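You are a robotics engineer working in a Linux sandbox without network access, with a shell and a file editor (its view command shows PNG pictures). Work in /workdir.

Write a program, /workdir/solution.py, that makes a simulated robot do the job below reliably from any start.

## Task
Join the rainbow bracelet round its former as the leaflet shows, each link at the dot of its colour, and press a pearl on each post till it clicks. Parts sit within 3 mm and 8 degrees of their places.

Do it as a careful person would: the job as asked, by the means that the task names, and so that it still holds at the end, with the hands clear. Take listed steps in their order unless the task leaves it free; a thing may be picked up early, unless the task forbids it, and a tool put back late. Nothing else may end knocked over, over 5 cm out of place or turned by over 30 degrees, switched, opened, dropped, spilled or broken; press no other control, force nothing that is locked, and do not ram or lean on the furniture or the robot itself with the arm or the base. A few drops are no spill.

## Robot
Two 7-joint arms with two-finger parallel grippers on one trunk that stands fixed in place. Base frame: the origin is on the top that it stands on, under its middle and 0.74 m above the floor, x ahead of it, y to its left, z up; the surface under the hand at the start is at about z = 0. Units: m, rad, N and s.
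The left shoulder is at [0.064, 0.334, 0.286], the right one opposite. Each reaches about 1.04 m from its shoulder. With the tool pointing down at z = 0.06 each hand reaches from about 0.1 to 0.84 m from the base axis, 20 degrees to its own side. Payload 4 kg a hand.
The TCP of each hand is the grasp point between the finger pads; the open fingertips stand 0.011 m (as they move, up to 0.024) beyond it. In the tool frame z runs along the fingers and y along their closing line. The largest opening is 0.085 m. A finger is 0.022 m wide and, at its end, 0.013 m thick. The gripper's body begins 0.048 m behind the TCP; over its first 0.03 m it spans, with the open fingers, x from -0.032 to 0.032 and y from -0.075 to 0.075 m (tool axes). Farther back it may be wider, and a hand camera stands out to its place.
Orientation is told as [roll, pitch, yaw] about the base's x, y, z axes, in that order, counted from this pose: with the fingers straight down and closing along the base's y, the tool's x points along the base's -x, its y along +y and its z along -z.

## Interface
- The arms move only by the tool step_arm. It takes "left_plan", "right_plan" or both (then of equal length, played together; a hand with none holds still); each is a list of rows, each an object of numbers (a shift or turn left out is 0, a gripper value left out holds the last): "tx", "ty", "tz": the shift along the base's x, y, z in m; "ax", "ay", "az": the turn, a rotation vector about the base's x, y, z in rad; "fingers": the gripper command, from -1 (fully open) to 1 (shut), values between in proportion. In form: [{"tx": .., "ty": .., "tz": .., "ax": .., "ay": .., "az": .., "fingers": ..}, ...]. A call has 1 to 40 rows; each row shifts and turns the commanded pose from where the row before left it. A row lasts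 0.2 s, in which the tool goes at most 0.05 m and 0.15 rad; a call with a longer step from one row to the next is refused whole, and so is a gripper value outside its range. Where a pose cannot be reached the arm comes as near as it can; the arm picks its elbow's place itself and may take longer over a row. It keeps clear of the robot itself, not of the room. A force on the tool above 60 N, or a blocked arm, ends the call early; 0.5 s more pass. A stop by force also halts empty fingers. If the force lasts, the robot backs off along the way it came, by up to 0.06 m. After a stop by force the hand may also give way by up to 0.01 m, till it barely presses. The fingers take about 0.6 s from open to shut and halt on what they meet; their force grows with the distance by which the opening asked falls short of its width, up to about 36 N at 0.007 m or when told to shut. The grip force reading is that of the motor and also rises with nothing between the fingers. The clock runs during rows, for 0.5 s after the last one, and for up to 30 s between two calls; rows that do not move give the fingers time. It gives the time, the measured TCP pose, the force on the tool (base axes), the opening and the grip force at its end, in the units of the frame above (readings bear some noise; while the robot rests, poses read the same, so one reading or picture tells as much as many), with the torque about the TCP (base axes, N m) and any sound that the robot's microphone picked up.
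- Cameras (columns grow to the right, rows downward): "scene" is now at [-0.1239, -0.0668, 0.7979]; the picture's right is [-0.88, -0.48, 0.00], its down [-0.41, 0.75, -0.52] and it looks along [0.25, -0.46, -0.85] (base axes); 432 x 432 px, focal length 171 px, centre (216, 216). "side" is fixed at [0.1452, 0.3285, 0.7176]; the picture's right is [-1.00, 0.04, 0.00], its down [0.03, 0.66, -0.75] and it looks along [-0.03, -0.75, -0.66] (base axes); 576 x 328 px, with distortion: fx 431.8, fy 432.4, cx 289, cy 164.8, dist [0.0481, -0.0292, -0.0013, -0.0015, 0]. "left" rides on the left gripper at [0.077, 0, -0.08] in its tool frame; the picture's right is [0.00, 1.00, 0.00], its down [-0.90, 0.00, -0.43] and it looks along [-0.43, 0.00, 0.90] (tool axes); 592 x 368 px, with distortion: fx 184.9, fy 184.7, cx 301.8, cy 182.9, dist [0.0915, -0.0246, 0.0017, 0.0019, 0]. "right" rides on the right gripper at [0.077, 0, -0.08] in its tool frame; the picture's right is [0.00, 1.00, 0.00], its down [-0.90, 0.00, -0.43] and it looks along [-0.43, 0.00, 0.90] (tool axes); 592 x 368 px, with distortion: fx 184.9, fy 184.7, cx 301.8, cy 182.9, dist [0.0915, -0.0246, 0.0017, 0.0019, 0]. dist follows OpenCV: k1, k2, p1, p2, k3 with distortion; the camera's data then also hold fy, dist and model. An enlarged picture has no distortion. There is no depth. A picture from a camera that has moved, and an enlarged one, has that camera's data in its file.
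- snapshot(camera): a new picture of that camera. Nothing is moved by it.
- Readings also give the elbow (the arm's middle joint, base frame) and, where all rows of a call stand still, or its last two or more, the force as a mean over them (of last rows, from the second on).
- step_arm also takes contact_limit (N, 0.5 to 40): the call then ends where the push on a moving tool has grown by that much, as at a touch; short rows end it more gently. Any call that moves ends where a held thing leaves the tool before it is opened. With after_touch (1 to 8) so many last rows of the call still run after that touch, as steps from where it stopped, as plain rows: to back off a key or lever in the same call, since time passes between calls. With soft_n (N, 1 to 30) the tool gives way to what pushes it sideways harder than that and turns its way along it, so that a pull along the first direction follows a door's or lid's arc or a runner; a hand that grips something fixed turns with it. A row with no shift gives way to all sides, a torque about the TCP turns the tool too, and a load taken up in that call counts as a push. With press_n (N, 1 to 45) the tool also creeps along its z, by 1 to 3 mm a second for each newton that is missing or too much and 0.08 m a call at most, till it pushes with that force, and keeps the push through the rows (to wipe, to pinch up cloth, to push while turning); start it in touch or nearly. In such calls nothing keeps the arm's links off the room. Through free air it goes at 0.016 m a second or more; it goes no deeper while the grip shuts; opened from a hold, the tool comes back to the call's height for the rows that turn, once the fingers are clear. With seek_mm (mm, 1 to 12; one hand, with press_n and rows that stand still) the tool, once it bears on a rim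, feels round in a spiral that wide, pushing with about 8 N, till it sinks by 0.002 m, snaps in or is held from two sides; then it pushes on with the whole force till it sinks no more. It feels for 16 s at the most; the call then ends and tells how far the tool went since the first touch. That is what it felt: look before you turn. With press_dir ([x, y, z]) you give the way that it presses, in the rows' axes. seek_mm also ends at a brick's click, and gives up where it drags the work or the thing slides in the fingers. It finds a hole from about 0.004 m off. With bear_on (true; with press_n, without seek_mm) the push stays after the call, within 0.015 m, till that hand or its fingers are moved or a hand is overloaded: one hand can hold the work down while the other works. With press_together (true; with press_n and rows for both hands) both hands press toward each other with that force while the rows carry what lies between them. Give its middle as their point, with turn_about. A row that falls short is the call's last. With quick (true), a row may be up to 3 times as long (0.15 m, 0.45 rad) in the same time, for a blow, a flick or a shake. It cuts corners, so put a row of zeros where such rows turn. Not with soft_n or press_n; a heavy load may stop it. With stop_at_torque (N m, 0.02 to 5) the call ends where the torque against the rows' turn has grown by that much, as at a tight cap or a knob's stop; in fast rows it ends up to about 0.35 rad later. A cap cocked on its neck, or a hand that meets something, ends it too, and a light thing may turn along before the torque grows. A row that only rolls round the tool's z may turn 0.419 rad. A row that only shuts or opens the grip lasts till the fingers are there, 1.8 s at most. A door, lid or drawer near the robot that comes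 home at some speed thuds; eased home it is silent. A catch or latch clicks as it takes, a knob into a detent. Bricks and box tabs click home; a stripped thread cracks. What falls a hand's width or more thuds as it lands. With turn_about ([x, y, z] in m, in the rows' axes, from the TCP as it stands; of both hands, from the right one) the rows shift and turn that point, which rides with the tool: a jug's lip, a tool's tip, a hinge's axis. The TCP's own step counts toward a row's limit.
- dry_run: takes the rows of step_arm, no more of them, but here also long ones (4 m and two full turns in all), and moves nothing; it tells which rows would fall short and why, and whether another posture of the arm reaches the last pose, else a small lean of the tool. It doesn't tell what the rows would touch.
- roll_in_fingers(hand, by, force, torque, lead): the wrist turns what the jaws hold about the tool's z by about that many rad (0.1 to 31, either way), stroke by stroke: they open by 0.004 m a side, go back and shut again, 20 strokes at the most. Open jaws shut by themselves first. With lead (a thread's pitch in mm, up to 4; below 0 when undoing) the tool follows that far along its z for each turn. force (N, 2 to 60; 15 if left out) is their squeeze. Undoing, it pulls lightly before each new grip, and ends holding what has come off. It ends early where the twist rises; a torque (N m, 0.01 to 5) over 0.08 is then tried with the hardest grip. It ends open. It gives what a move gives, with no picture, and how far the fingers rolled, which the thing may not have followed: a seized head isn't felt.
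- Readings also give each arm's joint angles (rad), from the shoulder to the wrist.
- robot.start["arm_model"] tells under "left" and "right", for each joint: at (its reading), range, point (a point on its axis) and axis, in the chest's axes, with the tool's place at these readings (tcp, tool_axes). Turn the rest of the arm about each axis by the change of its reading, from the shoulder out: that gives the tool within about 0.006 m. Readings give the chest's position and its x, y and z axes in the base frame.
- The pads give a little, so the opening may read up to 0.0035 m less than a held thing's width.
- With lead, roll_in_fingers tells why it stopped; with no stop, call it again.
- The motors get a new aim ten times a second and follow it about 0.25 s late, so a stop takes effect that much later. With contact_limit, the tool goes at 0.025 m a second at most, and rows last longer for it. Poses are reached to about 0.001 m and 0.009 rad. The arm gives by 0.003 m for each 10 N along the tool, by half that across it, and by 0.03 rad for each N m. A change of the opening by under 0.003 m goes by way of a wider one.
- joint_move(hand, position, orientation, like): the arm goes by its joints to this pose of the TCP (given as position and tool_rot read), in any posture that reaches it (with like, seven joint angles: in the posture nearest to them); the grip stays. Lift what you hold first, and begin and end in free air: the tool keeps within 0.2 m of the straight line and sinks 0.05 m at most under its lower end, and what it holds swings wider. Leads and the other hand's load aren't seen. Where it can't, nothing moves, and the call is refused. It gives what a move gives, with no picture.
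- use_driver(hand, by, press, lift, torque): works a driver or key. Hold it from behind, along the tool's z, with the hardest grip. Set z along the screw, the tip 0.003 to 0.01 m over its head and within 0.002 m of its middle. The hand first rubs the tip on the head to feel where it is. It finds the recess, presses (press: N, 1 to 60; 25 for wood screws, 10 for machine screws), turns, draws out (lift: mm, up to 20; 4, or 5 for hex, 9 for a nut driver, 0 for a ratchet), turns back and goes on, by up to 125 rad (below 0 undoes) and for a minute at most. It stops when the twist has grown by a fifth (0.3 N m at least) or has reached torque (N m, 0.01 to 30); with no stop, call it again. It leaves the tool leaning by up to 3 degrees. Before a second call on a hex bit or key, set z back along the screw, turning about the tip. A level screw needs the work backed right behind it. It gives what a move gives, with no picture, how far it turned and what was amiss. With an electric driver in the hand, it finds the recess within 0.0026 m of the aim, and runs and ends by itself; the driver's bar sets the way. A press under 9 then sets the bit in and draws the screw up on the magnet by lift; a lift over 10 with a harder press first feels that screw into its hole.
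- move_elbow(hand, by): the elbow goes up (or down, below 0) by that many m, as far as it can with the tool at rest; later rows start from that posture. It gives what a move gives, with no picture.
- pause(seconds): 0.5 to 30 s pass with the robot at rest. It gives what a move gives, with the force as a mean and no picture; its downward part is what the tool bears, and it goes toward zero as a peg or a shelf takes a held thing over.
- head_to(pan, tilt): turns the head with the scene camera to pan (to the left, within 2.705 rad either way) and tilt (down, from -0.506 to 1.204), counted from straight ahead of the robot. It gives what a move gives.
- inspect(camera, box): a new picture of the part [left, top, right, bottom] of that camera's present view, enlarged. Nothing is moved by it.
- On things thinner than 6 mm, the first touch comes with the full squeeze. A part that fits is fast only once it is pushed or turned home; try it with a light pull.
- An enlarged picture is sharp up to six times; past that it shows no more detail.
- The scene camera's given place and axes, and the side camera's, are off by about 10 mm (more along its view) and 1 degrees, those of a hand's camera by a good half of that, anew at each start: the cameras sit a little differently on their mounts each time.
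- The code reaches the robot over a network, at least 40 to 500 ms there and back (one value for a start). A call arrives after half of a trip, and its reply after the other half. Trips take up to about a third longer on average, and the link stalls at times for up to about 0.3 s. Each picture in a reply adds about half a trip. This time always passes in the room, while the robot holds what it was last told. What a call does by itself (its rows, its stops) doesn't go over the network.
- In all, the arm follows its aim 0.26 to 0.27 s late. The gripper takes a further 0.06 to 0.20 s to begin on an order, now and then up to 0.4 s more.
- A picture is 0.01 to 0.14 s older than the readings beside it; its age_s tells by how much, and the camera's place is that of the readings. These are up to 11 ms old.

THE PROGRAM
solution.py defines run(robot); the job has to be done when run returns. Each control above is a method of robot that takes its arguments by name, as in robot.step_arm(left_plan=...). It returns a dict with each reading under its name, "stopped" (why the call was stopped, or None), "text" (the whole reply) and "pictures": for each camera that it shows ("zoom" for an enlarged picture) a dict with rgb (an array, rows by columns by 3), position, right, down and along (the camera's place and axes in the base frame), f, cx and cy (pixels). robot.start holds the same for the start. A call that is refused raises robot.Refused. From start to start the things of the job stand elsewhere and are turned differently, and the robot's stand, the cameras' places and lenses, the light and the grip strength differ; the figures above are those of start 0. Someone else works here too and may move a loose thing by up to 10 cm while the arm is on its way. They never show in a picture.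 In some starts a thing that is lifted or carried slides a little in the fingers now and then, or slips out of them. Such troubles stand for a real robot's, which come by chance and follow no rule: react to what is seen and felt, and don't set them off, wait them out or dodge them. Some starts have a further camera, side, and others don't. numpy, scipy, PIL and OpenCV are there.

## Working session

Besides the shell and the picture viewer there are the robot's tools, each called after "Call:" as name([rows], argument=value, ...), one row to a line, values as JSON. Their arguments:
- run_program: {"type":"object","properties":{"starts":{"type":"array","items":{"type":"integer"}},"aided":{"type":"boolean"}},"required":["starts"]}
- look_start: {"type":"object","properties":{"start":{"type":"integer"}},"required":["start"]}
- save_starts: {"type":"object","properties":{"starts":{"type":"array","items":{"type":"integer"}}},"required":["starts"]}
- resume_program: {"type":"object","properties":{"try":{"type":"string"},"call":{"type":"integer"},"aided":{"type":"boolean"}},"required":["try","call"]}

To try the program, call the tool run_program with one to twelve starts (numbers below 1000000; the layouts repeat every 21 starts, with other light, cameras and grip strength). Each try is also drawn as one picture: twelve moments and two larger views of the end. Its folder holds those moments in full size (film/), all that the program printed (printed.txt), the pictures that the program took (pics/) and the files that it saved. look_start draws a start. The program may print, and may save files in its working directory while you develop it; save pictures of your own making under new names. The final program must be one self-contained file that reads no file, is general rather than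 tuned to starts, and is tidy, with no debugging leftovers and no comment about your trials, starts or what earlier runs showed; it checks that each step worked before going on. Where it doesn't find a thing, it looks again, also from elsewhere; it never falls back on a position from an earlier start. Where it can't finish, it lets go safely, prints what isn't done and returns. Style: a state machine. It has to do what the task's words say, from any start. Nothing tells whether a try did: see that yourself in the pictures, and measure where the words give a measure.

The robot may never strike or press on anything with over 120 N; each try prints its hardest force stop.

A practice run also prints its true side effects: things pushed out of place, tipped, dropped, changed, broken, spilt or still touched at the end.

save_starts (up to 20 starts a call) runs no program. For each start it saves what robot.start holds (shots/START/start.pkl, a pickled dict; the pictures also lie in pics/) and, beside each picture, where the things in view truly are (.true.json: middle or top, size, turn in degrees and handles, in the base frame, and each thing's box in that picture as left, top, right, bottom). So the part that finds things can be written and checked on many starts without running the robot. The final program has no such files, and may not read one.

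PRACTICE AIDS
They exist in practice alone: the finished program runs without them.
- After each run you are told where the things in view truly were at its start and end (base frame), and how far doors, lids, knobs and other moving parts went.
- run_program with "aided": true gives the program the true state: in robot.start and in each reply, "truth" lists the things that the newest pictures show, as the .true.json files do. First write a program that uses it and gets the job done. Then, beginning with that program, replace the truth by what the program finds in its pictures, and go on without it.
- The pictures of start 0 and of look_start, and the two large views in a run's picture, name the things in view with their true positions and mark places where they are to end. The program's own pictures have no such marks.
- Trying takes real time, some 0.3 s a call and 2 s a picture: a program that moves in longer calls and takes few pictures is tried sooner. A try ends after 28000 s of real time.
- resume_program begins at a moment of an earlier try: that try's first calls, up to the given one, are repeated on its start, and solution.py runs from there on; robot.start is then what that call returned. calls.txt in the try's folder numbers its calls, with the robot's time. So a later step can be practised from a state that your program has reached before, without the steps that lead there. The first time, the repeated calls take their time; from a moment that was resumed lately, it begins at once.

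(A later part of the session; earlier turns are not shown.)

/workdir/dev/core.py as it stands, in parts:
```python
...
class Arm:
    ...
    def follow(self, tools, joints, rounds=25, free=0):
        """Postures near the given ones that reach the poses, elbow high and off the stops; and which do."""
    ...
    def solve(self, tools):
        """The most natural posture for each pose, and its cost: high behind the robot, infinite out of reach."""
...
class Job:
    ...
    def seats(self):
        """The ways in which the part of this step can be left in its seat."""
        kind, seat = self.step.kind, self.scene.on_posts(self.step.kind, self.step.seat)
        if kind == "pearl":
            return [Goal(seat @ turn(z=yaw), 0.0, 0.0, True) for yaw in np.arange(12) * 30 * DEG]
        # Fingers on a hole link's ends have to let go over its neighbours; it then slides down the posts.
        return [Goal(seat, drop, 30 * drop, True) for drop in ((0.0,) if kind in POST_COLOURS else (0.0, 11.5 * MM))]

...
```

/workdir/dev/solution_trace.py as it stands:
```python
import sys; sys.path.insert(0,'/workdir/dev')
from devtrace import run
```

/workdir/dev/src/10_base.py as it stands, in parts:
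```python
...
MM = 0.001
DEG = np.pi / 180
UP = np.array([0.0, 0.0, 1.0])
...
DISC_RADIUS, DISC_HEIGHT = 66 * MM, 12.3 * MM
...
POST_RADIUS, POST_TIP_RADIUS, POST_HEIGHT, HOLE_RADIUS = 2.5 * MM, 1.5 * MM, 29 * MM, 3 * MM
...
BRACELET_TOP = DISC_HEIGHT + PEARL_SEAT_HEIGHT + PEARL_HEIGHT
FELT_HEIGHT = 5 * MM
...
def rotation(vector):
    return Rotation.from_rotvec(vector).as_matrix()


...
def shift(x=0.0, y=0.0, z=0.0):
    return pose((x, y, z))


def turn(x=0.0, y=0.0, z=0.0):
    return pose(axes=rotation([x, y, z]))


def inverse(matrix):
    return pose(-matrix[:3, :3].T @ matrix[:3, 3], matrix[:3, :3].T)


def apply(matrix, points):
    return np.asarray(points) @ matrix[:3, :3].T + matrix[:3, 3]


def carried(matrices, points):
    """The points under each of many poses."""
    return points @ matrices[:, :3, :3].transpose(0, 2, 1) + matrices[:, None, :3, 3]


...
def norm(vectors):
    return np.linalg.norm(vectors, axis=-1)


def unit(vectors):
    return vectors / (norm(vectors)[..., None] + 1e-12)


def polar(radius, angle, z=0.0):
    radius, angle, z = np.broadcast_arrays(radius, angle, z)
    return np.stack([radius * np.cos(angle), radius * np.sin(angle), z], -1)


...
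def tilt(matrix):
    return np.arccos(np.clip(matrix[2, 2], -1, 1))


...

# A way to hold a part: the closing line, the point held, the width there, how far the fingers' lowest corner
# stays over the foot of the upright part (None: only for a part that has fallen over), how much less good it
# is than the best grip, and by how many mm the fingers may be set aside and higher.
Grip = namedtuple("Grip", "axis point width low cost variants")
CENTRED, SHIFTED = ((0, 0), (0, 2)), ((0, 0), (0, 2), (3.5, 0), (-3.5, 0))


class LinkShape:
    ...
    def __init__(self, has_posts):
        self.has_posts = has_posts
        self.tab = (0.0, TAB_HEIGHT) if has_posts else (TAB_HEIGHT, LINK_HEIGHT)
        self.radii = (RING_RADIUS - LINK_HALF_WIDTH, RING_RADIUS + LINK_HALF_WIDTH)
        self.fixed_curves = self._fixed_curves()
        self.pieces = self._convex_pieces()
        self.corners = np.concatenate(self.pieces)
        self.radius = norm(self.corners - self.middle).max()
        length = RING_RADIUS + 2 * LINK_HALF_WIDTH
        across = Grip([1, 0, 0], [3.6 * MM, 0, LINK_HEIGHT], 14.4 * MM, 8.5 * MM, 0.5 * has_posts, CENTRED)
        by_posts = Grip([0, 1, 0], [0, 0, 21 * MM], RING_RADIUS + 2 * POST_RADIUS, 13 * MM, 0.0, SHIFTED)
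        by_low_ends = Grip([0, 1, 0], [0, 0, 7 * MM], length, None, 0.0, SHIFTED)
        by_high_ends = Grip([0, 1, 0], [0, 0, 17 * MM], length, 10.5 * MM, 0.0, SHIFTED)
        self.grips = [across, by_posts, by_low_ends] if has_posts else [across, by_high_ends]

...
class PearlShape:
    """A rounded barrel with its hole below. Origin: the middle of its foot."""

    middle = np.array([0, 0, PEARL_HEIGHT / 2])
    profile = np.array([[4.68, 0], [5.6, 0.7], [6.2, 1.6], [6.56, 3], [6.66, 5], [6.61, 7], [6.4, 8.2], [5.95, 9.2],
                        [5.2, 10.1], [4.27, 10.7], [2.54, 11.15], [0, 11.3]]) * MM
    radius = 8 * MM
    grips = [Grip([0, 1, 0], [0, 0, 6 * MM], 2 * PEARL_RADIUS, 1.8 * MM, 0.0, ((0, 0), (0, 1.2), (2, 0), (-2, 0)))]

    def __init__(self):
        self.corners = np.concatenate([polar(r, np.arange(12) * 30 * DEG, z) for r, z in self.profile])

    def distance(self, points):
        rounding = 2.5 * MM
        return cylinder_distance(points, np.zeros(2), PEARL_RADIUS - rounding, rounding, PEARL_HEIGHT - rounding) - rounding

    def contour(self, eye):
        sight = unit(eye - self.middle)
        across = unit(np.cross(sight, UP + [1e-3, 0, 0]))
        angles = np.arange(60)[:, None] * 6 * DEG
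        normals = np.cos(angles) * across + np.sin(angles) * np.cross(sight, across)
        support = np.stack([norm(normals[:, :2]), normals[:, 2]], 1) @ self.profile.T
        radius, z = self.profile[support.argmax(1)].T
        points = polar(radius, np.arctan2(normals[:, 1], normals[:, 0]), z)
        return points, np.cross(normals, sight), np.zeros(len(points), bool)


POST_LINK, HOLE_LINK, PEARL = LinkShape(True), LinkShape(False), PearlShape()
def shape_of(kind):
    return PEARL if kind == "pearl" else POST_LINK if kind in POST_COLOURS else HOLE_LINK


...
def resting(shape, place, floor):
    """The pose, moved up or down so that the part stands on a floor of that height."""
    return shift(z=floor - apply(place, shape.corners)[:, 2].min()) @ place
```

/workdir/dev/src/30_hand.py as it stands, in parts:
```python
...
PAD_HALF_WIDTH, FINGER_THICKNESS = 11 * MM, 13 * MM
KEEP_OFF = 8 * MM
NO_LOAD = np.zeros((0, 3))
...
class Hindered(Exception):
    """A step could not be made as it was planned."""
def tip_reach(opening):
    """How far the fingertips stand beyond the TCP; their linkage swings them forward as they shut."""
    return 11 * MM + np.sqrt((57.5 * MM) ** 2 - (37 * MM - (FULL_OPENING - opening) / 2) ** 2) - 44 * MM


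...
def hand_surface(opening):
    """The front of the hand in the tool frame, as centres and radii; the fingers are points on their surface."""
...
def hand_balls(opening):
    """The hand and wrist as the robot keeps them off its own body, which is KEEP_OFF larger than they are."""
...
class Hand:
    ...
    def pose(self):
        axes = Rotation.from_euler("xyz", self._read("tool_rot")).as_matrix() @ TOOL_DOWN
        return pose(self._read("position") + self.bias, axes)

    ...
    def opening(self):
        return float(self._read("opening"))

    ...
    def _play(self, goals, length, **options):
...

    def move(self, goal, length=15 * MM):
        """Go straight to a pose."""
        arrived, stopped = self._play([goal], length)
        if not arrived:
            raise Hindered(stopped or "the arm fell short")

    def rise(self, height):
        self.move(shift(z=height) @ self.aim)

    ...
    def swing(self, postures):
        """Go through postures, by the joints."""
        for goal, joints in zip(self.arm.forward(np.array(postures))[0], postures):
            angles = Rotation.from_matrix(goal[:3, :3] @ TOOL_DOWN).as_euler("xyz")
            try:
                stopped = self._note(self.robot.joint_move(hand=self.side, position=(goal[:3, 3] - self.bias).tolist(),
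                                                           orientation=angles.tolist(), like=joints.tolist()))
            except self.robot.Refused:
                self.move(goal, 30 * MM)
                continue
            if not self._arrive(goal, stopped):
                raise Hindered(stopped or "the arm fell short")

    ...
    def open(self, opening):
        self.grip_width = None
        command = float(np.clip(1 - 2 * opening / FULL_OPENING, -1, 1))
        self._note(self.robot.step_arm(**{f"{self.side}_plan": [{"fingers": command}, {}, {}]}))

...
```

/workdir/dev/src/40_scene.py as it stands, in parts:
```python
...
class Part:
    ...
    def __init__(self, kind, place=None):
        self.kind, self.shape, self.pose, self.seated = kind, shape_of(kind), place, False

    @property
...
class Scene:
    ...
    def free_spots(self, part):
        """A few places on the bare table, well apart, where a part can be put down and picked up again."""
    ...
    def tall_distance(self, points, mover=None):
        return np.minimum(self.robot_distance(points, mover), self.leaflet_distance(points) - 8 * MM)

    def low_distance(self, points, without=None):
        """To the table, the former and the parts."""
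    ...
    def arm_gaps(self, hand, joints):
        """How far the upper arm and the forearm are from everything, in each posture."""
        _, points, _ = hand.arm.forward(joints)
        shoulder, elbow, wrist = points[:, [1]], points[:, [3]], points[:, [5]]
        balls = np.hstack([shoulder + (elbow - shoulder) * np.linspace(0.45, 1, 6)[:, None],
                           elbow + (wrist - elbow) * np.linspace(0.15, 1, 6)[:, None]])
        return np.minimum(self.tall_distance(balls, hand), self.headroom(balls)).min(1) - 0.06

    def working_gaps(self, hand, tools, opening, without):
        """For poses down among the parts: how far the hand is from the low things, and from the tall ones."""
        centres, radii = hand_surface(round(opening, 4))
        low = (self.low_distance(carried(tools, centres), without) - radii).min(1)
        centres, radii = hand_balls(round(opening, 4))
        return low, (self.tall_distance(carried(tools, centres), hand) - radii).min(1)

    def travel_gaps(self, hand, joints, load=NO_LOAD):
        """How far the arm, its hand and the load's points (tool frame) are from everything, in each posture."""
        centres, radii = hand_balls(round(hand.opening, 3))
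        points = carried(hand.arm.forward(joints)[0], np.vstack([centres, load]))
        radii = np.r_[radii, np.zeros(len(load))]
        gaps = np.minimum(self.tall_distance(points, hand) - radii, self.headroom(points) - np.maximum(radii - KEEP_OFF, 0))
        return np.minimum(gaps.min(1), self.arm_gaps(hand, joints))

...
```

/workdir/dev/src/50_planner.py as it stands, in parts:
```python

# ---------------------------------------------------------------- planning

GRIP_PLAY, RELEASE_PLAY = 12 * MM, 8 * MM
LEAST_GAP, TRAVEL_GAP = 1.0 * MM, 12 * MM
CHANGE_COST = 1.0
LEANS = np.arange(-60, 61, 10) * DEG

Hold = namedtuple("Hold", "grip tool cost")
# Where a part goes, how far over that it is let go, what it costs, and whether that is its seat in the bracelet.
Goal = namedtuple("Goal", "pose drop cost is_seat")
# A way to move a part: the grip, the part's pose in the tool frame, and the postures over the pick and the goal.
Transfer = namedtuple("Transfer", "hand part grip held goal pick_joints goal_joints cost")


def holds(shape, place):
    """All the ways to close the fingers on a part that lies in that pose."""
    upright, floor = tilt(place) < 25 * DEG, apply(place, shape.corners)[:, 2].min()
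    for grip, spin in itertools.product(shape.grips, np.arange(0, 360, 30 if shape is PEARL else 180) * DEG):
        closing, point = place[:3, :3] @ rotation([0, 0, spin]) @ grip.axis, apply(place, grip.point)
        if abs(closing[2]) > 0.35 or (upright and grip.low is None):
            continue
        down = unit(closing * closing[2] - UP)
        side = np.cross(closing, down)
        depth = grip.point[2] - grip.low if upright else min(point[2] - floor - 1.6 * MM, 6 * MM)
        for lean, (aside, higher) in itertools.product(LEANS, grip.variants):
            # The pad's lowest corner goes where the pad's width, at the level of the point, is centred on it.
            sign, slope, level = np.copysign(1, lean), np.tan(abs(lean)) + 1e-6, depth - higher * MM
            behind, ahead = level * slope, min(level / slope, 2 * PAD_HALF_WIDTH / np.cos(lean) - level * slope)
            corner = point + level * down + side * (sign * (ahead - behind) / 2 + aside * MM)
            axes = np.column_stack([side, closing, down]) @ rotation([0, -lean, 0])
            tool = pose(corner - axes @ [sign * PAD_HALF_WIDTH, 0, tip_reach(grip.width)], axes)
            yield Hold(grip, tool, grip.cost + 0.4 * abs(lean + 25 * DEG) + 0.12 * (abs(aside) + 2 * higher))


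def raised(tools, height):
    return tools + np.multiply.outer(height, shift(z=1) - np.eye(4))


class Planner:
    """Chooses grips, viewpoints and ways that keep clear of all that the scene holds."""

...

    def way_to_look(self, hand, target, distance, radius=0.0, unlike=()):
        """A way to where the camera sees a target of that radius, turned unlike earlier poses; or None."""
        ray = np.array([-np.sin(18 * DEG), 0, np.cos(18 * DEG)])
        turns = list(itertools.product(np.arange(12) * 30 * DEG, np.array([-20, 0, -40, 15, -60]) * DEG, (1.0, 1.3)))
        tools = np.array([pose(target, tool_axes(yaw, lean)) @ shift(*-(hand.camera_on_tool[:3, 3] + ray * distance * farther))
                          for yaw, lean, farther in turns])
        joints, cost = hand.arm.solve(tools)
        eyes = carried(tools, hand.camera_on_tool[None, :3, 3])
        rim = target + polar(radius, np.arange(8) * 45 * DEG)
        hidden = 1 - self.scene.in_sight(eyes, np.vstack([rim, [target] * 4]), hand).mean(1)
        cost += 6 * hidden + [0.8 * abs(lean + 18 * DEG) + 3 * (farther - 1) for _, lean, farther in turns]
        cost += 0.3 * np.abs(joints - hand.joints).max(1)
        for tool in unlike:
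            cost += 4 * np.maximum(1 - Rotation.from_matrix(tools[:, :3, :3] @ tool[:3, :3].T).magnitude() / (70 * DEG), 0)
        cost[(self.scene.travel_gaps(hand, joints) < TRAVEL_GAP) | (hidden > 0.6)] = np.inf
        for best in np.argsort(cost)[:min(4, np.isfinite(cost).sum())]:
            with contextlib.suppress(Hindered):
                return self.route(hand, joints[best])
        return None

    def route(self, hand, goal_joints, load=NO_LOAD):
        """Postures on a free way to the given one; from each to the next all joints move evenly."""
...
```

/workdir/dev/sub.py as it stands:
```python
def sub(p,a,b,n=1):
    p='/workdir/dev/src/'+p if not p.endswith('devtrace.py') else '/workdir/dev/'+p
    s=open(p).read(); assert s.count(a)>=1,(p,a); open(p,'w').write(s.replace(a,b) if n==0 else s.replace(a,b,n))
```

Call:
run_program(starts=[23,29,33])

```text
start 23: the program crashed; ended at 87 s after 57 calls; force stops 0; side effects: none; picture: runs/025_start23/film.png
truly, at the start (base frame, m): bracelet link middle [0.223, -0.39, 0.011], turned 15.0 degrees; bracelet link middle [0.014, -0.135, 0.015], turned 44.0 degrees; bracelet link middle [0.042, -0.094, 0.011], turned -135.0 degrees; bracelet link middle [0.301, -0.371, 0.015], turned 55.0 degrees; bracelet link middle [0.417, -0.41, 0.011], turned 50.0 degrees; pearl cap middle [0.112, -0.084, 0.011], turned -37.0 degrees; pearl cap middle [0.152, -0.114, 0.011], turned -37.0 degrees; pearl cap middle [0.192, -0.144, 0.011], turned -37.0 degrees; pearl cap middle [0.232, -0.174, 0.011], turned -37.0 degrees; pearl cap middle [0.272, -0.204, 0.011], turned -37.0 degrees; pearl cap middle [0.312, -0.234, 0.011], turned -37.0 degrees; rainbow bracelet leaflet middle [0.408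, -0.038, 0.133], turned -56.0 degrees
truly, at the end (base frame, m): bracelet link middle [0.223, -0.39, 0.011], turned 15.0 degrees; bracelet link middle [0.014, -0.135, 0.015], turned 44.0 degrees; bracelet link middle [0.042, -0.094, 0.011], turned -135.0 degrees; bracelet link middle [0.301, -0.371, 0.015], turned 55.0 degrees; bracelet link middle [0.417, -0.41, 0.011], turned 50.0 degrees; pearl cap middle [0.113, -0.085, 0.011], turned -37.0 degrees; pearl cap middle [0.153, -0.115, 0.011], turned -37.0 degrees; pearl cap middle [0.193, -0.145, 0.011], turned -37.0 degrees; pearl cap middle [0.233, -0.175, 0.011], turned -37.0 degrees; pearl cap middle [0.272, -0.205, 0.011], turned -37.0 degrees; pearl cap middle [0.313, -0.235, 0.011], turned -37.0 degrees; felt pearl pad middle [0.213, -0.16, 0.003], turned -37.0 degrees; starter link middle [0.179, -0.245, 0.027], turned 45.0 degrees; rainbow bracelet leaflet middle [0.408, -0.038, 0.133], turned -56.0 degrees
h (3, 1.5) reached True off [ 0.4 -0.  -1.1] w 12.7 after 12.7 a 3.2 b 2.6 tilt 0.3 pressed to -0.1 w 12.7
Traceback (most recent call last):
  File "/workdir/dev/ex2.py", line 28, in run
    print(out); h.open(0.024); h.move(over)
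                               ~~~~~~^^^^^^
  File "/workdir/dev/core.py", line 840, in move
    raise Hindered(stopped or "the arm fell short")
core.Hindered: the arm fell short

start 29: the program crashed; ended at 134 s after 87 calls; force stops 0; side effects: none; picture: runs/025_start29/film.png
truly, at the start (base frame, m): bracelet link middle [0.457, 0.209, 0.011], turned 178.0 degrees; bracelet link middle [0.315, -0.125, 0.015], turned -179.0 degrees; bracelet link middle [0.401, -0.165, 0.011], turned 24.0 degrees; bracelet link middle [0.406, 0.191, 0.015], turned -137.0 degrees; bracelet link middle [0.423, 0.285, 0.011], turned -145.0 degrees; pearl cap middle [0.317, -0.039, 0.011], turned 91.0 degrees; pearl cap middle [0.316, 0.011, 0.011], turned 91.0 degrees; pearl cap middle [0.315, 0.061, 0.011], turned 91.0 degrees; pearl cap middle [0.314, 0.111, 0.011], turned 91.0 degrees; pearl cap middle [0.313, 0.161, 0.011], turned 91.0 degrees; pearl cap middle [0.312, 0.211, 0.011], turned 91.0 degrees; starter link middle [0.396, 0.05, 0.027], turned -180.0 degrees; felt pearl pad middle [0.315, 0.086, 0.003], turned 91.0 degrees; rainbow bracelet leaflet middle [0.169, -0.023, 0.133], turned 89.0 degrees
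truly, at the end (base frame, m): bracelet link middle [0.457, 0.209, 0.011], turned 178.0 degrees; bracelet link middle [0.315, -0.125, 0.015], turned -179.0 degrees; bracelet link middle [0.401, -0.165, 0.011], turned 24.0 degrees; bracelet link middle [0.406, 0.191, 0.015], turned -137.0 degrees; bracelet link middle [0.423, 0.285, 0.011], turned -145.0 degrees; pearl cap middle [0.317, -0.037, 0.011], turned 91.0 degrees; pearl cap middle [0.318, 0.014, 0.011], turned 88.0 degrees; pearl cap middle [0.316, 0.063, 0.011], turned 91.0 degrees; pearl cap middle [0.315, 0.113, 0.011], turned 91.0 degrees; pearl cap middle [0.314, 0.163, 0.011], turned 91.0 degrees; pearl cap middle [0.313, 0.214, 0.011], turned 91.0 degrees; felt pearl pad middle [0.315, 0.088, 0.003], turned 91.0 degrees; starter link middle [0.396, 0.05, 0.027], turned -180.0 degrees; rainbow bracelet leaflet middle [0.169, -0.023, 0.133], turned 89.0 degrees; sealed paste pot middle [0.0, 0.55, 0.042], turned 90.0 degrees; masking tape roll middle [-0.02, 0.45, 0.012], turned 90.0 degrees
h (3, 1.5) reached True off [ 0.  -0.7  0.1] w 12.8 after 12.8 a 3.5 b 1.4 tilt 0.1 pressed to -0.2 w 12.8
h (3, 0.5) reached True off [ 0.5  0.1 -0.2] w 12.2 after 12.2 a 3.2 b 0.6 tilt 0.0 pressed to -0.2 w 12.2
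h (2, 1.5) reached True off [0.2 0.  0.7] w 12.7 after 12.7 a 2.8 b 1.0 tilt 0.3 pressed to -0.4 w 12.7
Traceback (most recent call last):
  File "/workdir/dev/ex2.py", line 28, in run
    print(out); h.open(0.024); h.move(over)
                               ~~~~~~^^^^^^
  File "/workdir/dev/core.py", line 840, in move
    raise Hindered(stopped or "the arm fell short")
core.Hindered: the arm fell short

start 33: the program crashed; ended at 126 s after 70 calls; force stops 0; side effects: none; picture: runs/025_start33/film.png
truly, at the start (base frame, m): bracelet link middle [0.222, -0.489, 0.011], turned 50.0 degrees; bracelet link middle [0.116, -0.152, 0.015], turned 72.0 degrees; bracelet link middle [0.11, -0.214, 0.011], turned -135.0 degrees; bracelet link middle [0.101, -0.43, 0.015], turned 83.0 degrees; bracelet link middle [0.327, -0.564, 0.011], turned 64.0 degrees; pearl cap middle [0.246, -0.218, 0.011], turned -58.0 degrees; pearl cap middle [0.272, -0.26, 0.011], turned -58.0 degrees; pearl cap middle [0.299, -0.303, 0.011], turned -58.0 degrees; pearl cap middle [0.325, -0.345, 0.011], turned -58.0 degrees; pearl cap middle [0.352, -0.387, 0.011], turned -58.0 degrees; pearl cap middle [0.379, -0.43, 0.011], turned -58.0 degrees; rainbow bracelet leaflet middle [0.392, -0.081, 0.133], turned -40.0 degrees; felt pearl pad middle [0.312, -0.324, 0.003], turned -58.0 degrees; sealed paste pot middle [0.813, -0.389, 0.042], turned -45.0 degrees; masking tape roll middle [0.757, -0.304, 0.012], turned -45.0 degrees; starter link middle [0.179, -0.316, 0.027], turned 45.0 degrees
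truly, at the end (base frame, m): bracelet link middle [0.222, -0.489, 0.011], turned 50.0 degrees; bracelet link middle [0.116, -0.152, 0.015], turned 72.0 degrees; bracelet link middle [0.11, -0.214, 0.011], turned -135.0 degrees; bracelet link middle [0.101, -0.43, 0.015], turned 83.0 degrees; bracelet link middle [0.327, -0.564, 0.011], turned 64.0 degrees; pearl cap middle [0.246, -0.219, 0.011], turned -58.0 degrees; pearl cap middle [0.273, -0.262, 0.011], turned -58.0 degrees; pearl cap middle [0.3, -0.304, 0.011], turned -58.0 degrees; pearl cap middle [0.326, -0.346, 0.011], turned -58.0 degrees; pearl cap middle [0.352, -0.39, 0.011], turned -58.0 degrees; pearl cap middle [0.379, -0.431, 0.011], turned -58.0 degrees; felt pearl pad middle [0.313, -0.325, 0.003], turned -58.0 degrees; starter link middle [0.179, -0.316, 0.027], turned 45.0 degrees; rainbow bracelet leaflet middle [0.392, -0.081, 0.133], turned -40.0 degrees; masking tape roll middle [0.757, -0.304, 0.012], turned -45.0 degrees
skip
h (3, 0.5) reached True off [-0.1  0.3 -0.3] w 12.3 after 12.3 a 2.7 b 0.8 tilt 0.0 pressed to -0.4 w 12.3
Traceback (most recent call last):
  File "/workdir/dev/ex2.py", line 28, in run
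    print(out); h.open(0.024); h.move(over)
                               ~~~~~~^^^^^^
  File "/workdir/dev/core.py", line 840, in move
    raise Hindered(stopped or "the arm fell short")
core.Hindered: the arm fell short
```

```bash
cd /workdir
cp dev/solution_trace.py solution.py; cd dev; python3 - <<'EOF'
from sub import sub
# ---- grips
sub('10_base.py','''# A way to hold a part: the closing line, the point held, the width there, how far the fingers' lowest corner
# stays over the foot of the upright part (None: only for a part that has fallen over), how much less good it
# is than the best grip, and by how many mm the fingers may be set aside and higher.
Grip = namedtuple("Grip", "axis point width low cost variants")
CENTRED, SHIFTED = ((0, 0), (0, 2)), ((0, 0), (0, 2), (3.5, 0), (-3.5, 0))
''','''# A way to hold a part: the closing line, the point held, the width there, how far the fingers' lowest corner
# stays over the foot of the upright part (None: only for a part that has fallen over), how much less good it
# is than the best grip, and by how many mm the fingers may be set aside and higher. Nips hold it with the very
# corner of the pads, where room is scarce: mm up from the point, in from the pad's side, and in from its tip.
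Grip = namedtuple("Grip", "axis point width low cost variants nips", defaults=[()])
SHIFTED = ((0, 0), (0, 2), (3.5, 0), (-3.5, 0))
''')
sub('10_base.py',"8.5 * MM, 0.5 * has_posts, CENTRED)","8.5 * MM, 0.5 * has_posts, SHIFTED)")
sub('10_base.py',"13 * MM, 0.0, SHIFTED)","13 * MM, 0.0, SHIFTED,\n                        [(up, inset, inset) for up in (2, 4) for inset in (2.2, 3, 4, 5.5)])")
sub('10_base.py',"((0, 0), (0, 1.2), (2, 0), (-2, 0)))]","((0, 0), (0, 1.2), (2, 0), (-2, 0)),\n                  [(-0.4, 3, 1.5)])]")
# ---- hand
sub('30_hand.py','''    def move(self, goal, length=15 * MM):
        """Go straight to a pose."""
        arrived, stopped = self._play([goal], length)
        if not arrived:
''','''    def move(self, goals, length=15 * MM):
        """Go straight from pose to pose."""
        arrived, stopped = self._play(goals, length)
        if not arrived and not stopped:
            arrived, stopped = self._play(goals[-1:], length)
        if not arrived:
''')
sub('30_hand.py',"self.move(shift(z=height) @ self.aim)","self.move([shift(z=height) @ self.aim])")
sub('30_hand.py',"self.move(goal, 30 * MM)","self.move([goal], 30 * MM)")
# ---- scene
sub('40_scene.py','''        self.kind, self.shape, self.pose, self.seated = kind, shape_of(kind), place, False
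''','''        self.kind, self.shape, self.pose = kind, shape_of(kind), place
        self.seated = self.clicked = False
''')
s=open('src/40_scene.py').read(); a=s.index('    def working_gaps'); b=s.index('    def travel_gaps')
s=s[:a]+'''    def low_gaps(self, tools, opening, without):
        """How far the hand is from the low things, in each pose."""
        centres, radii = hand_surface(round(opening, 4))
        return (self.low_distance(carried(tools, centres), without) - radii).min(1)

    def tall_gaps(self, hand, tools, opening):
        """How far the hand is from the tall things, in each pose."""
        centres, radii = hand_balls(round(opening, 4))
        return (self.tall_distance(carried(tools, centres), hand) - radii).min(1)

'''+s[b:]
open('src/40_scene.py','w').write(s)

s=open('src/50_planner.py').read(); b=s.index('    def way_to_look')
s='''

# ---------------------------------------------------------------- planning

GRIP_PLAY, RELEASE_PLAY = 12 * MM, 8 * MM
LEAST_GAP, TRAVEL_GAP = 1.0 * MM, 12 * MM
CHANGE_COST, MOST_POSES = 1.0, 1000
LEANS, YAWS = np.arange(-60, 61, 10) * DEG, np.arange(12) * 30 * DEG

# The fingers on a part: the grip, the tool's pose, the part's pose in the tool frame, the cost, and the posture.
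Hold = namedtuple("Hold", "grip tool held cost joints", defaults=[None])
# Where a part goes, how far over that it is let go, what it costs, and whether that is its seat in the bracelet.
Goal = namedtuple("Goal", "pose drop cost is_seat")
# A way to move a part, with the posture over the goal.
Transfer = namedtuple("Transfer", "hand part hold goal joints cost")


def holds(shape, place):
    """All the ways to close the fingers on a part that lies in that pose."""
    upright, floor = tilt(place) < 25 * DEG, apply(place, shape.corners)[:, 2].min()
    for grip, spin in itertools.product(shape.grips, YAWS if shape is PEARL else YAWS[::6]):
        spun = place @ turn(z=spin)
        closing, point, reach = spun[:3, :3] @ grip.axis, apply(place, grip.point), tip_reach(grip.width)
        if abs(closing[2]) > 0.35 or (upright and grip.low is None):
            continue
        down = unit(closing * closing[2] - UP)
        side = np.cross(closing, down)
        depth = grip.point[2] - grip.low if upright else min(point[2] - floor - 1.6 * MM, 6 * MM)
        for lean in LEANS:
            axes, options = np.column_stack([side, closing, down]) @ rotation([0, -lean, 0]), []
            sign, slope = np.copysign(1, lean), np.tan(abs(lean)) + 1e-6
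            for aside, higher in grip.variants:
                # The pad's lowest corner goes where the pad's width, at the level of the point, is centred on it.
                level = depth - higher * MM
                behind, ahead = level * slope, min(level / slope, 2 * PAD_HALF_WIDTH / np.cos(lean) - level * slope)
                corner = point + level * down + side * (sign * (ahead - behind) / 2 + aside * MM)
                options.append((corner - axes @ [sign * PAD_HALF_WIDTH, 0, reach], 0.12 * (abs(aside) + 2 * higher)))
            for (up, inset, deep), edge in itertools.product(np.reshape(grip.nips, (-1, 3)) * MM, (-1, 1)):
                tcp = point + up * place[:3, 2] - axes @ [edge * (PAD_HALF_WIDTH - inset), 0, reach - deep]
                if (tcp + axes @ [sign * PAD_HALF_WIDTH, 0, reach])[2] > floor + 0.7 * MM:
                    options.append((tcp, 1.0 + 3 * MM / inset))
            for tcp, cost in options:
                tool = pose(tcp, axes)
                held = inverse(tool) @ (spun if shape is PEARL else place)
                yield Hold(grip, tool, held, grip.cost + cost + 0.4 * abs(lean + 25 * DEG))


def raised(tools, height):
    return tools + np.multiply.outer(height, shift(z=1) - np.eye(4))


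class Planner:
    """Chooses grips, viewpoints and ways that keep clear of all that the scene holds."""

    def __init__(self, scene):
        self.scene = scene
        self.shunned = []  # Working poses in which something went wrong.

    def hover(self, hand, tool, load=NO_LOAD):
        """The pose, raised to where the hand and its load (points in the tool frame) may travel."""
        centres, radii = hand_balls(round(hand.opening, 3))
        lowest = (apply(tool, np.vstack([centres, load]))[:, 2] - np.r_[radii - KEEP_OFF, np.zeros(len(load))]).min()
        over_former = norm((tool[:3, 3] - self.scene.centre)[:2]) < DISC_RADIUS + 0.06
        level = (BRACELET_TOP if over_former else POST_HEIGHT + FELT_HEIGHT) + TRAVEL_GAP + 2 * MM
        return shift(z=max(level - lowest, 0)) @ tool

    def roomy(self, hand, tool, opening):
        """The pose, or one close beside it, in which the hand is well off the tall things, also with that opening."""
        asides = np.vstack([np.zeros(3), *polar(np.array([4, 8, 14, 22, 32])[:, None] * MM, YAWS)])
        tools = np.array([shift(*aside) @ tool for aside in asides])
        gaps = np.minimum(self.scene.tall_gaps(hand, tools, hand.opening), self.scene.tall_gaps(hand, tools, opening))
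        return tools[(np.minimum(gaps, 7 * MM) - 0.1 * norm(asides)).argmax()]

    def way_over(self, hand, tool, joints, load=NO_LOAD):
        """A way to the hover over a working pose, in a posture like the given one."""
        over = self.roomy(hand, self.hover(hand, tool, load), hand.opening)
        return self.route(hand, hand.arm.follow(over[None], joints[None])[0][0], load)

    def way_out(self, hand, load=NO_LOAD):
        """The poses that lead from a working pose up to where the hand may travel."""
        over = self.hover(hand, hand.aim, load)
        return [over, self.roomy(hand, over, hand.opening)]

    def assess(self, hand, part, tools, widths, play, prior, spare=0.0):
        """The cost of each working pose on top of its prior cost, and the posture a little over it.

        The fingers open from the widths by the play. The cost is infinite where the pose can't be taken,
        or where many others promise more. spare: by how much the gaps may be narrower than usual.
        """
        _, first, same = np.unique(np.round(np.c_[tools.reshape(-1, 16), widths], 4) + 0.0, axis=0,
                                   return_index=True, return_inverse=True)
        tools, widths, same, least = tools[first], widths[first], same.ravel(), LEAST_GAP - spare
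        promise, (low, tall) = np.full(len(tools), np.inf), np.full((2, len(tools)), np.inf)
        np.minimum.at(promise, same, prior)
        tips = tools[:, 2, 3] + tools[:, 2, 2] * tip_reach(widths) - np.abs(tools[:, 2, 0]) * PAD_HALF_WIDTH
        free = (tools[:, 2, 2] < -0.4) & (tips > least)
        for width, more, height in itertools.product(np.unique(widths), (0, play), (0, 50 * MM)):
            chosen = free & (widths == width)
            tall[chosen] = np.minimum(tall[chosen], self.scene.tall_gaps(hand, raised(tools[chosen], height), width + more))
            free &= tall > least - spare
        free[np.argsort(np.where(free, promise, np.inf))[MOST_POSES:]] = False
        for width, height in itertools.product(np.unique(widths), (0, 8 * MM, 20 * MM)):
            chosen = free & (widths == width)
            low[chosen] = np.minimum(low[chosen], self.scene.low_gaps(raised(tools[chosen], height), width + play, part))
            free &= low > least
        cost, joints = np.full(len(tools), np.inf), np.zeros((len(tools), 7))
        if free.any():
            below, posture = hand.arm.solve(tools[free])
            joints[free], reached = hand.arm.follow(raised(tools[free], 50 * MM), below)
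            arm = np.minimum(self.scene.arm_gaps(hand, below), self.scene.arm_gaps(hand, joints[free]))
            gap = np.minimum(tall[free], arm)
            tight = np.exp(-low[free] / (2 * MM)) + np.exp(-gap / (10 * MM)) + np.exp(-gap / (2.5 * MM))
            cost[free] = np.where(reached & (arm > least), posture + 1.2 * tight, np.inf)
        for tool in self.shunned:
            cost += 1.5 * (norm(tools[:, :3, 3] - tool[:3, 3]) < 20 * MM) * (np.abs(tools - tool)[:, :3, :3].max((1, 2)) < 0.25)
        return prior + cost[same], joints[same]

    def grasps(self, hand, part):
        """The holds that the hand can take, each with its whole cost and its posture."""
        options = list(holds(part.shape, part.pose))
        if not options:
            return []
        grips, tools, _, costs, _ = zip(*options)
        costs, postures = self.assess(hand, part, np.array(tools), np.array([grip.width for grip in grips]), GRIP_PLAY, np.array(costs))
        costs += 0.08 * np.abs(postures - hand.joints).max(1)
        return [hold._replace(cost=cost, joints=joints) for hold, cost, joints in zip(options, costs, postures) if np.isfinite(cost)]

    def transfer(self, hand, part, grasps, goals, spare=0.0):
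        """The best way to bring a part to one of the goals with one of the grasps; None if there is none."""
        if not grasps or not goals:
            return None
        places = np.array([shift(z=goal.drop) @ goal.pose for goal in goals])
        puts = (places @ np.array([inverse(hold.held) for hold in grasps])[:, None]).reshape(-1, 4, 4)
        widths, starts = (np.repeat(values, len(goals), 0) for values in zip(*[(hold.grip.width, hold.joints) for hold in grasps]))
        prior = np.add.outer([hold.cost for hold in grasps], [goal.cost for goal in goals]).ravel()
        costs, joints = self.assess(hand, part, puts, widths, RELEASE_PLAY, prior, spare)
        costs += 0.2 * np.abs(joints - starts).max(1)
        best = costs.argmin()
        if np.isinf(costs[best]):
            return None
        return Transfer(hand, part, grasps[best // len(goals)], goals[best % len(goals)], joints[best], costs[best])

    def stopovers(self, hand, part, seats):
        """Goals on free spots of the table, from which the hand can bring the part to its seat with a new grip."""
        options = [hold._replace(tool=shift(z=seat.drop) @ hold.tool, cost=hold.cost + seat.cost)
                   for seat in seats[:2] for hold in holds(part.shape, seat.pose)]
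        grips, tools, _, costs, _ = zip(*options)
        costs = self.assess(hand, part, np.array(tools), np.array([grip.width for grip in grips]), RELEASE_PLAY, np.array(costs))[0]
        chosen = []
        for k in np.argsort(costs):
            if np.isfinite(costs[k]) and all(np.abs(tools[k] - tools[other])[:3, :3].max() > 0.3 for other in chosen):
                chosen.append(k)
        places = [pose(spot, rotation(yaw * UP)) for spot in self.scene.free_spots(part) for yaw in YAWS]
        totals, each = np.full(len(places), np.inf), np.ones(len(places))
        for k in chosen[:3] if places else ():
            picks = np.array(places) @ inverse(options[k].held)
            totals = np.minimum(totals, self.assess(hand, part, picks, each * grips[k].width, GRIP_PLAY, each * costs[k])[0])
        return [Goal(places[k], 0.0, totals[k], False) for k in np.argsort(totals)[:60] if np.isfinite(totals[k])]

    def rightings(self, part):
        """Goals on free spots where a fallen part, let go, settles on its foot; or on its side, if it is upside down."""
        settled = 90 * DEG * (tilt(part.pose) > 120 * DEG)
        askew = np.array([0, 10, 20] if part.shape is PEARL else [0, 10]) * DEG
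        return [Goal(resting(part.shape, pose(spot) @ turn(z=yaw) @ turn(y=sign * (settled + more)), spot[2]), 0.5 * MM, 3 + 4 * more, False)
                for spot, yaw, sign, more in itertools.product(self.scene.free_spots(part)[:2], YAWS, (-1, 1), askew)]

    def choose(self, hands, parts, seats):
        """The best next move toward one of the seats: straight there, or to where it can be gripped anew.

        The first of the hands is at work; the other costs more, as they have to change places.
        """
        grasps = functools.lru_cache(maxsize=None)(self.grasps)

        def moves():
            for hand, part in itertools.product(hands, parts):
                yield self.transfer(hand, part, grasps(hand, part), seats), CHANGE_COST * (hand is not hands[0])
            for part, last in itertools.product(parts[:2], hands):
                stopovers = self.stopovers(last, part, seats)
                for first in hands:
                    changes = (first is not hands[0]) + (last is not first)
                    yield self.transfer(first, part, grasps(first, part), stopovers), CHANGE_COST * changes
            for hand, part in itertools.product(hands, parts):
                if tilt(part.pose) > 25 * DEG:
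                    yield self.transfer(hand, part, grasps(hand, part), self.rightings(part)), CHANGE_COST * (hand is not hands[0])

        best, least, content = None, np.inf, 2.0
        for move, extra in moves():
            if move and move.cost + extra < least:
                best, least = move, move.cost + extra
            content += 1.0 / len(parts)
            if least < content:
                break
        return best

    def press(self, hand, pearl):
        """The best pose in which the shut fingertips bear on a pearl, and the posture over it."""
        corners, tools, prior = apply(pearl.pose, PEARL.corners), [], []
        for yaw, lean, back in itertools.product(YAWS / 2 + np.array([[0], [np.pi]]), np.arange(-30, 31, 7.5) * DEG, (0, 4, 7)):
            for axes in (tool_axes(angle, lean) for angle in yaw):
                touch = corners[(corners @ axes[:, 2]).argmin()]
                tools.append(pose(touch - axes @ [-np.sign(lean) * back * MM, 0, tip_reach(0.0)], axes))
                prior.append(2 * abs(lean) + 0.1 * back)
        costs, joints = self.assess(hand, pearl, np.array(tools), np.zeros(len(tools)), 0.0, np.array(prior))
        best = (costs + 0.2 * np.abs(joints - hand.joints).max(1)).argmin()
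        if np.isinf(costs[best]):
            raise Hindered("the fingertips can't get at the pearl")
        return tools[best], joints[best]

'''+s[b:]
s=s.replace('''        for yaw, lean, back in itertools.product(YAWS / 2 + np.array([[0], [np.pi]]), np.arange(-30, 31, 7.5) * DEG, (0, 4, 7)):
            for axes in (tool_axes(angle, lean) for angle in yaw):
                touch = corners[(corners @ axes[:, 2]).argmin()]
                tools.append(pose(touch - axes @ [-np.sign(lean) * back * MM, 0, tip_reach(0.0)], axes))
                prior.append(2 * abs(lean) + 0.1 * back)
''','''        for yaw, lean, back in itertools.product(FINE_YAWS, np.arange(-30, 31, 7.5) * DEG, (0, 4, 7)):
            axes = tool_axes(yaw, lean)
            touch = corners[(corners @ axes[:, 2]).argmin()]
            tools.append(pose(touch - axes @ [-np.sign(lean) * back * MM, 0, tip_reach(0.0)], axes))
            prior.append(2 * abs(lean) + 0.1 * back)
''').replace("LEANS, YAWS = np.arange(-60, 61, 10) * DEG, np.arange(12) * 30 * DEG","LEANS, YAWS, FINE_YAWS = np.arange(-60, 61, 10) * DEG, np.arange(12) * 30 * DEG, np.arange(36) * 10 * DEG")
open('src/50_planner.py','w').write(s)
EOF
grep -n "lean" src/50_planner.py | head -20
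```

```text
29:        for lean in LEANS:
30:            axes, options = np.column_stack([side, closing, down]) @ rotation([0, -lean, 0]), []
31:            sign, slope = np.copysign(1, lean), np.tan(abs(lean)) + 1e-6
35:                behind, ahead = level * slope, min(level / slope, 2 * PAD_HALF_WIDTH / np.cos(lean) - level * slope)
45:                yield Hold(grip, tool, held, grip.cost + cost + 0.4 * abs(lean + 25 * DEG))
198:        for yaw, lean, back in itertools.product(FINE_YAWS, np.arange(-30, 31, 7.5) * DEG, (0, 4, 7)):
199:            axes = tool_axes(yaw, lean)
201:            tools.append(pose(touch - axes @ [-np.sign(lean) * back * MM, 0, tip_reach(0.0)], axes))
202:            prior.append(2 * abs(lean) + 0.1 * back)
213:        tools = np.array([pose(target, tool_axes(yaw, lean)) @ shift(*-(hand.camera_on_tool[:3, 3] + ray * distance * farther))
214:                          for yaw, lean, farther in turns])
219:        cost += 6 * hidden + [0.8 * abs(lean + 18 * DEG) + 3 * (farther - 1) for _, lean, farther in turns]
```

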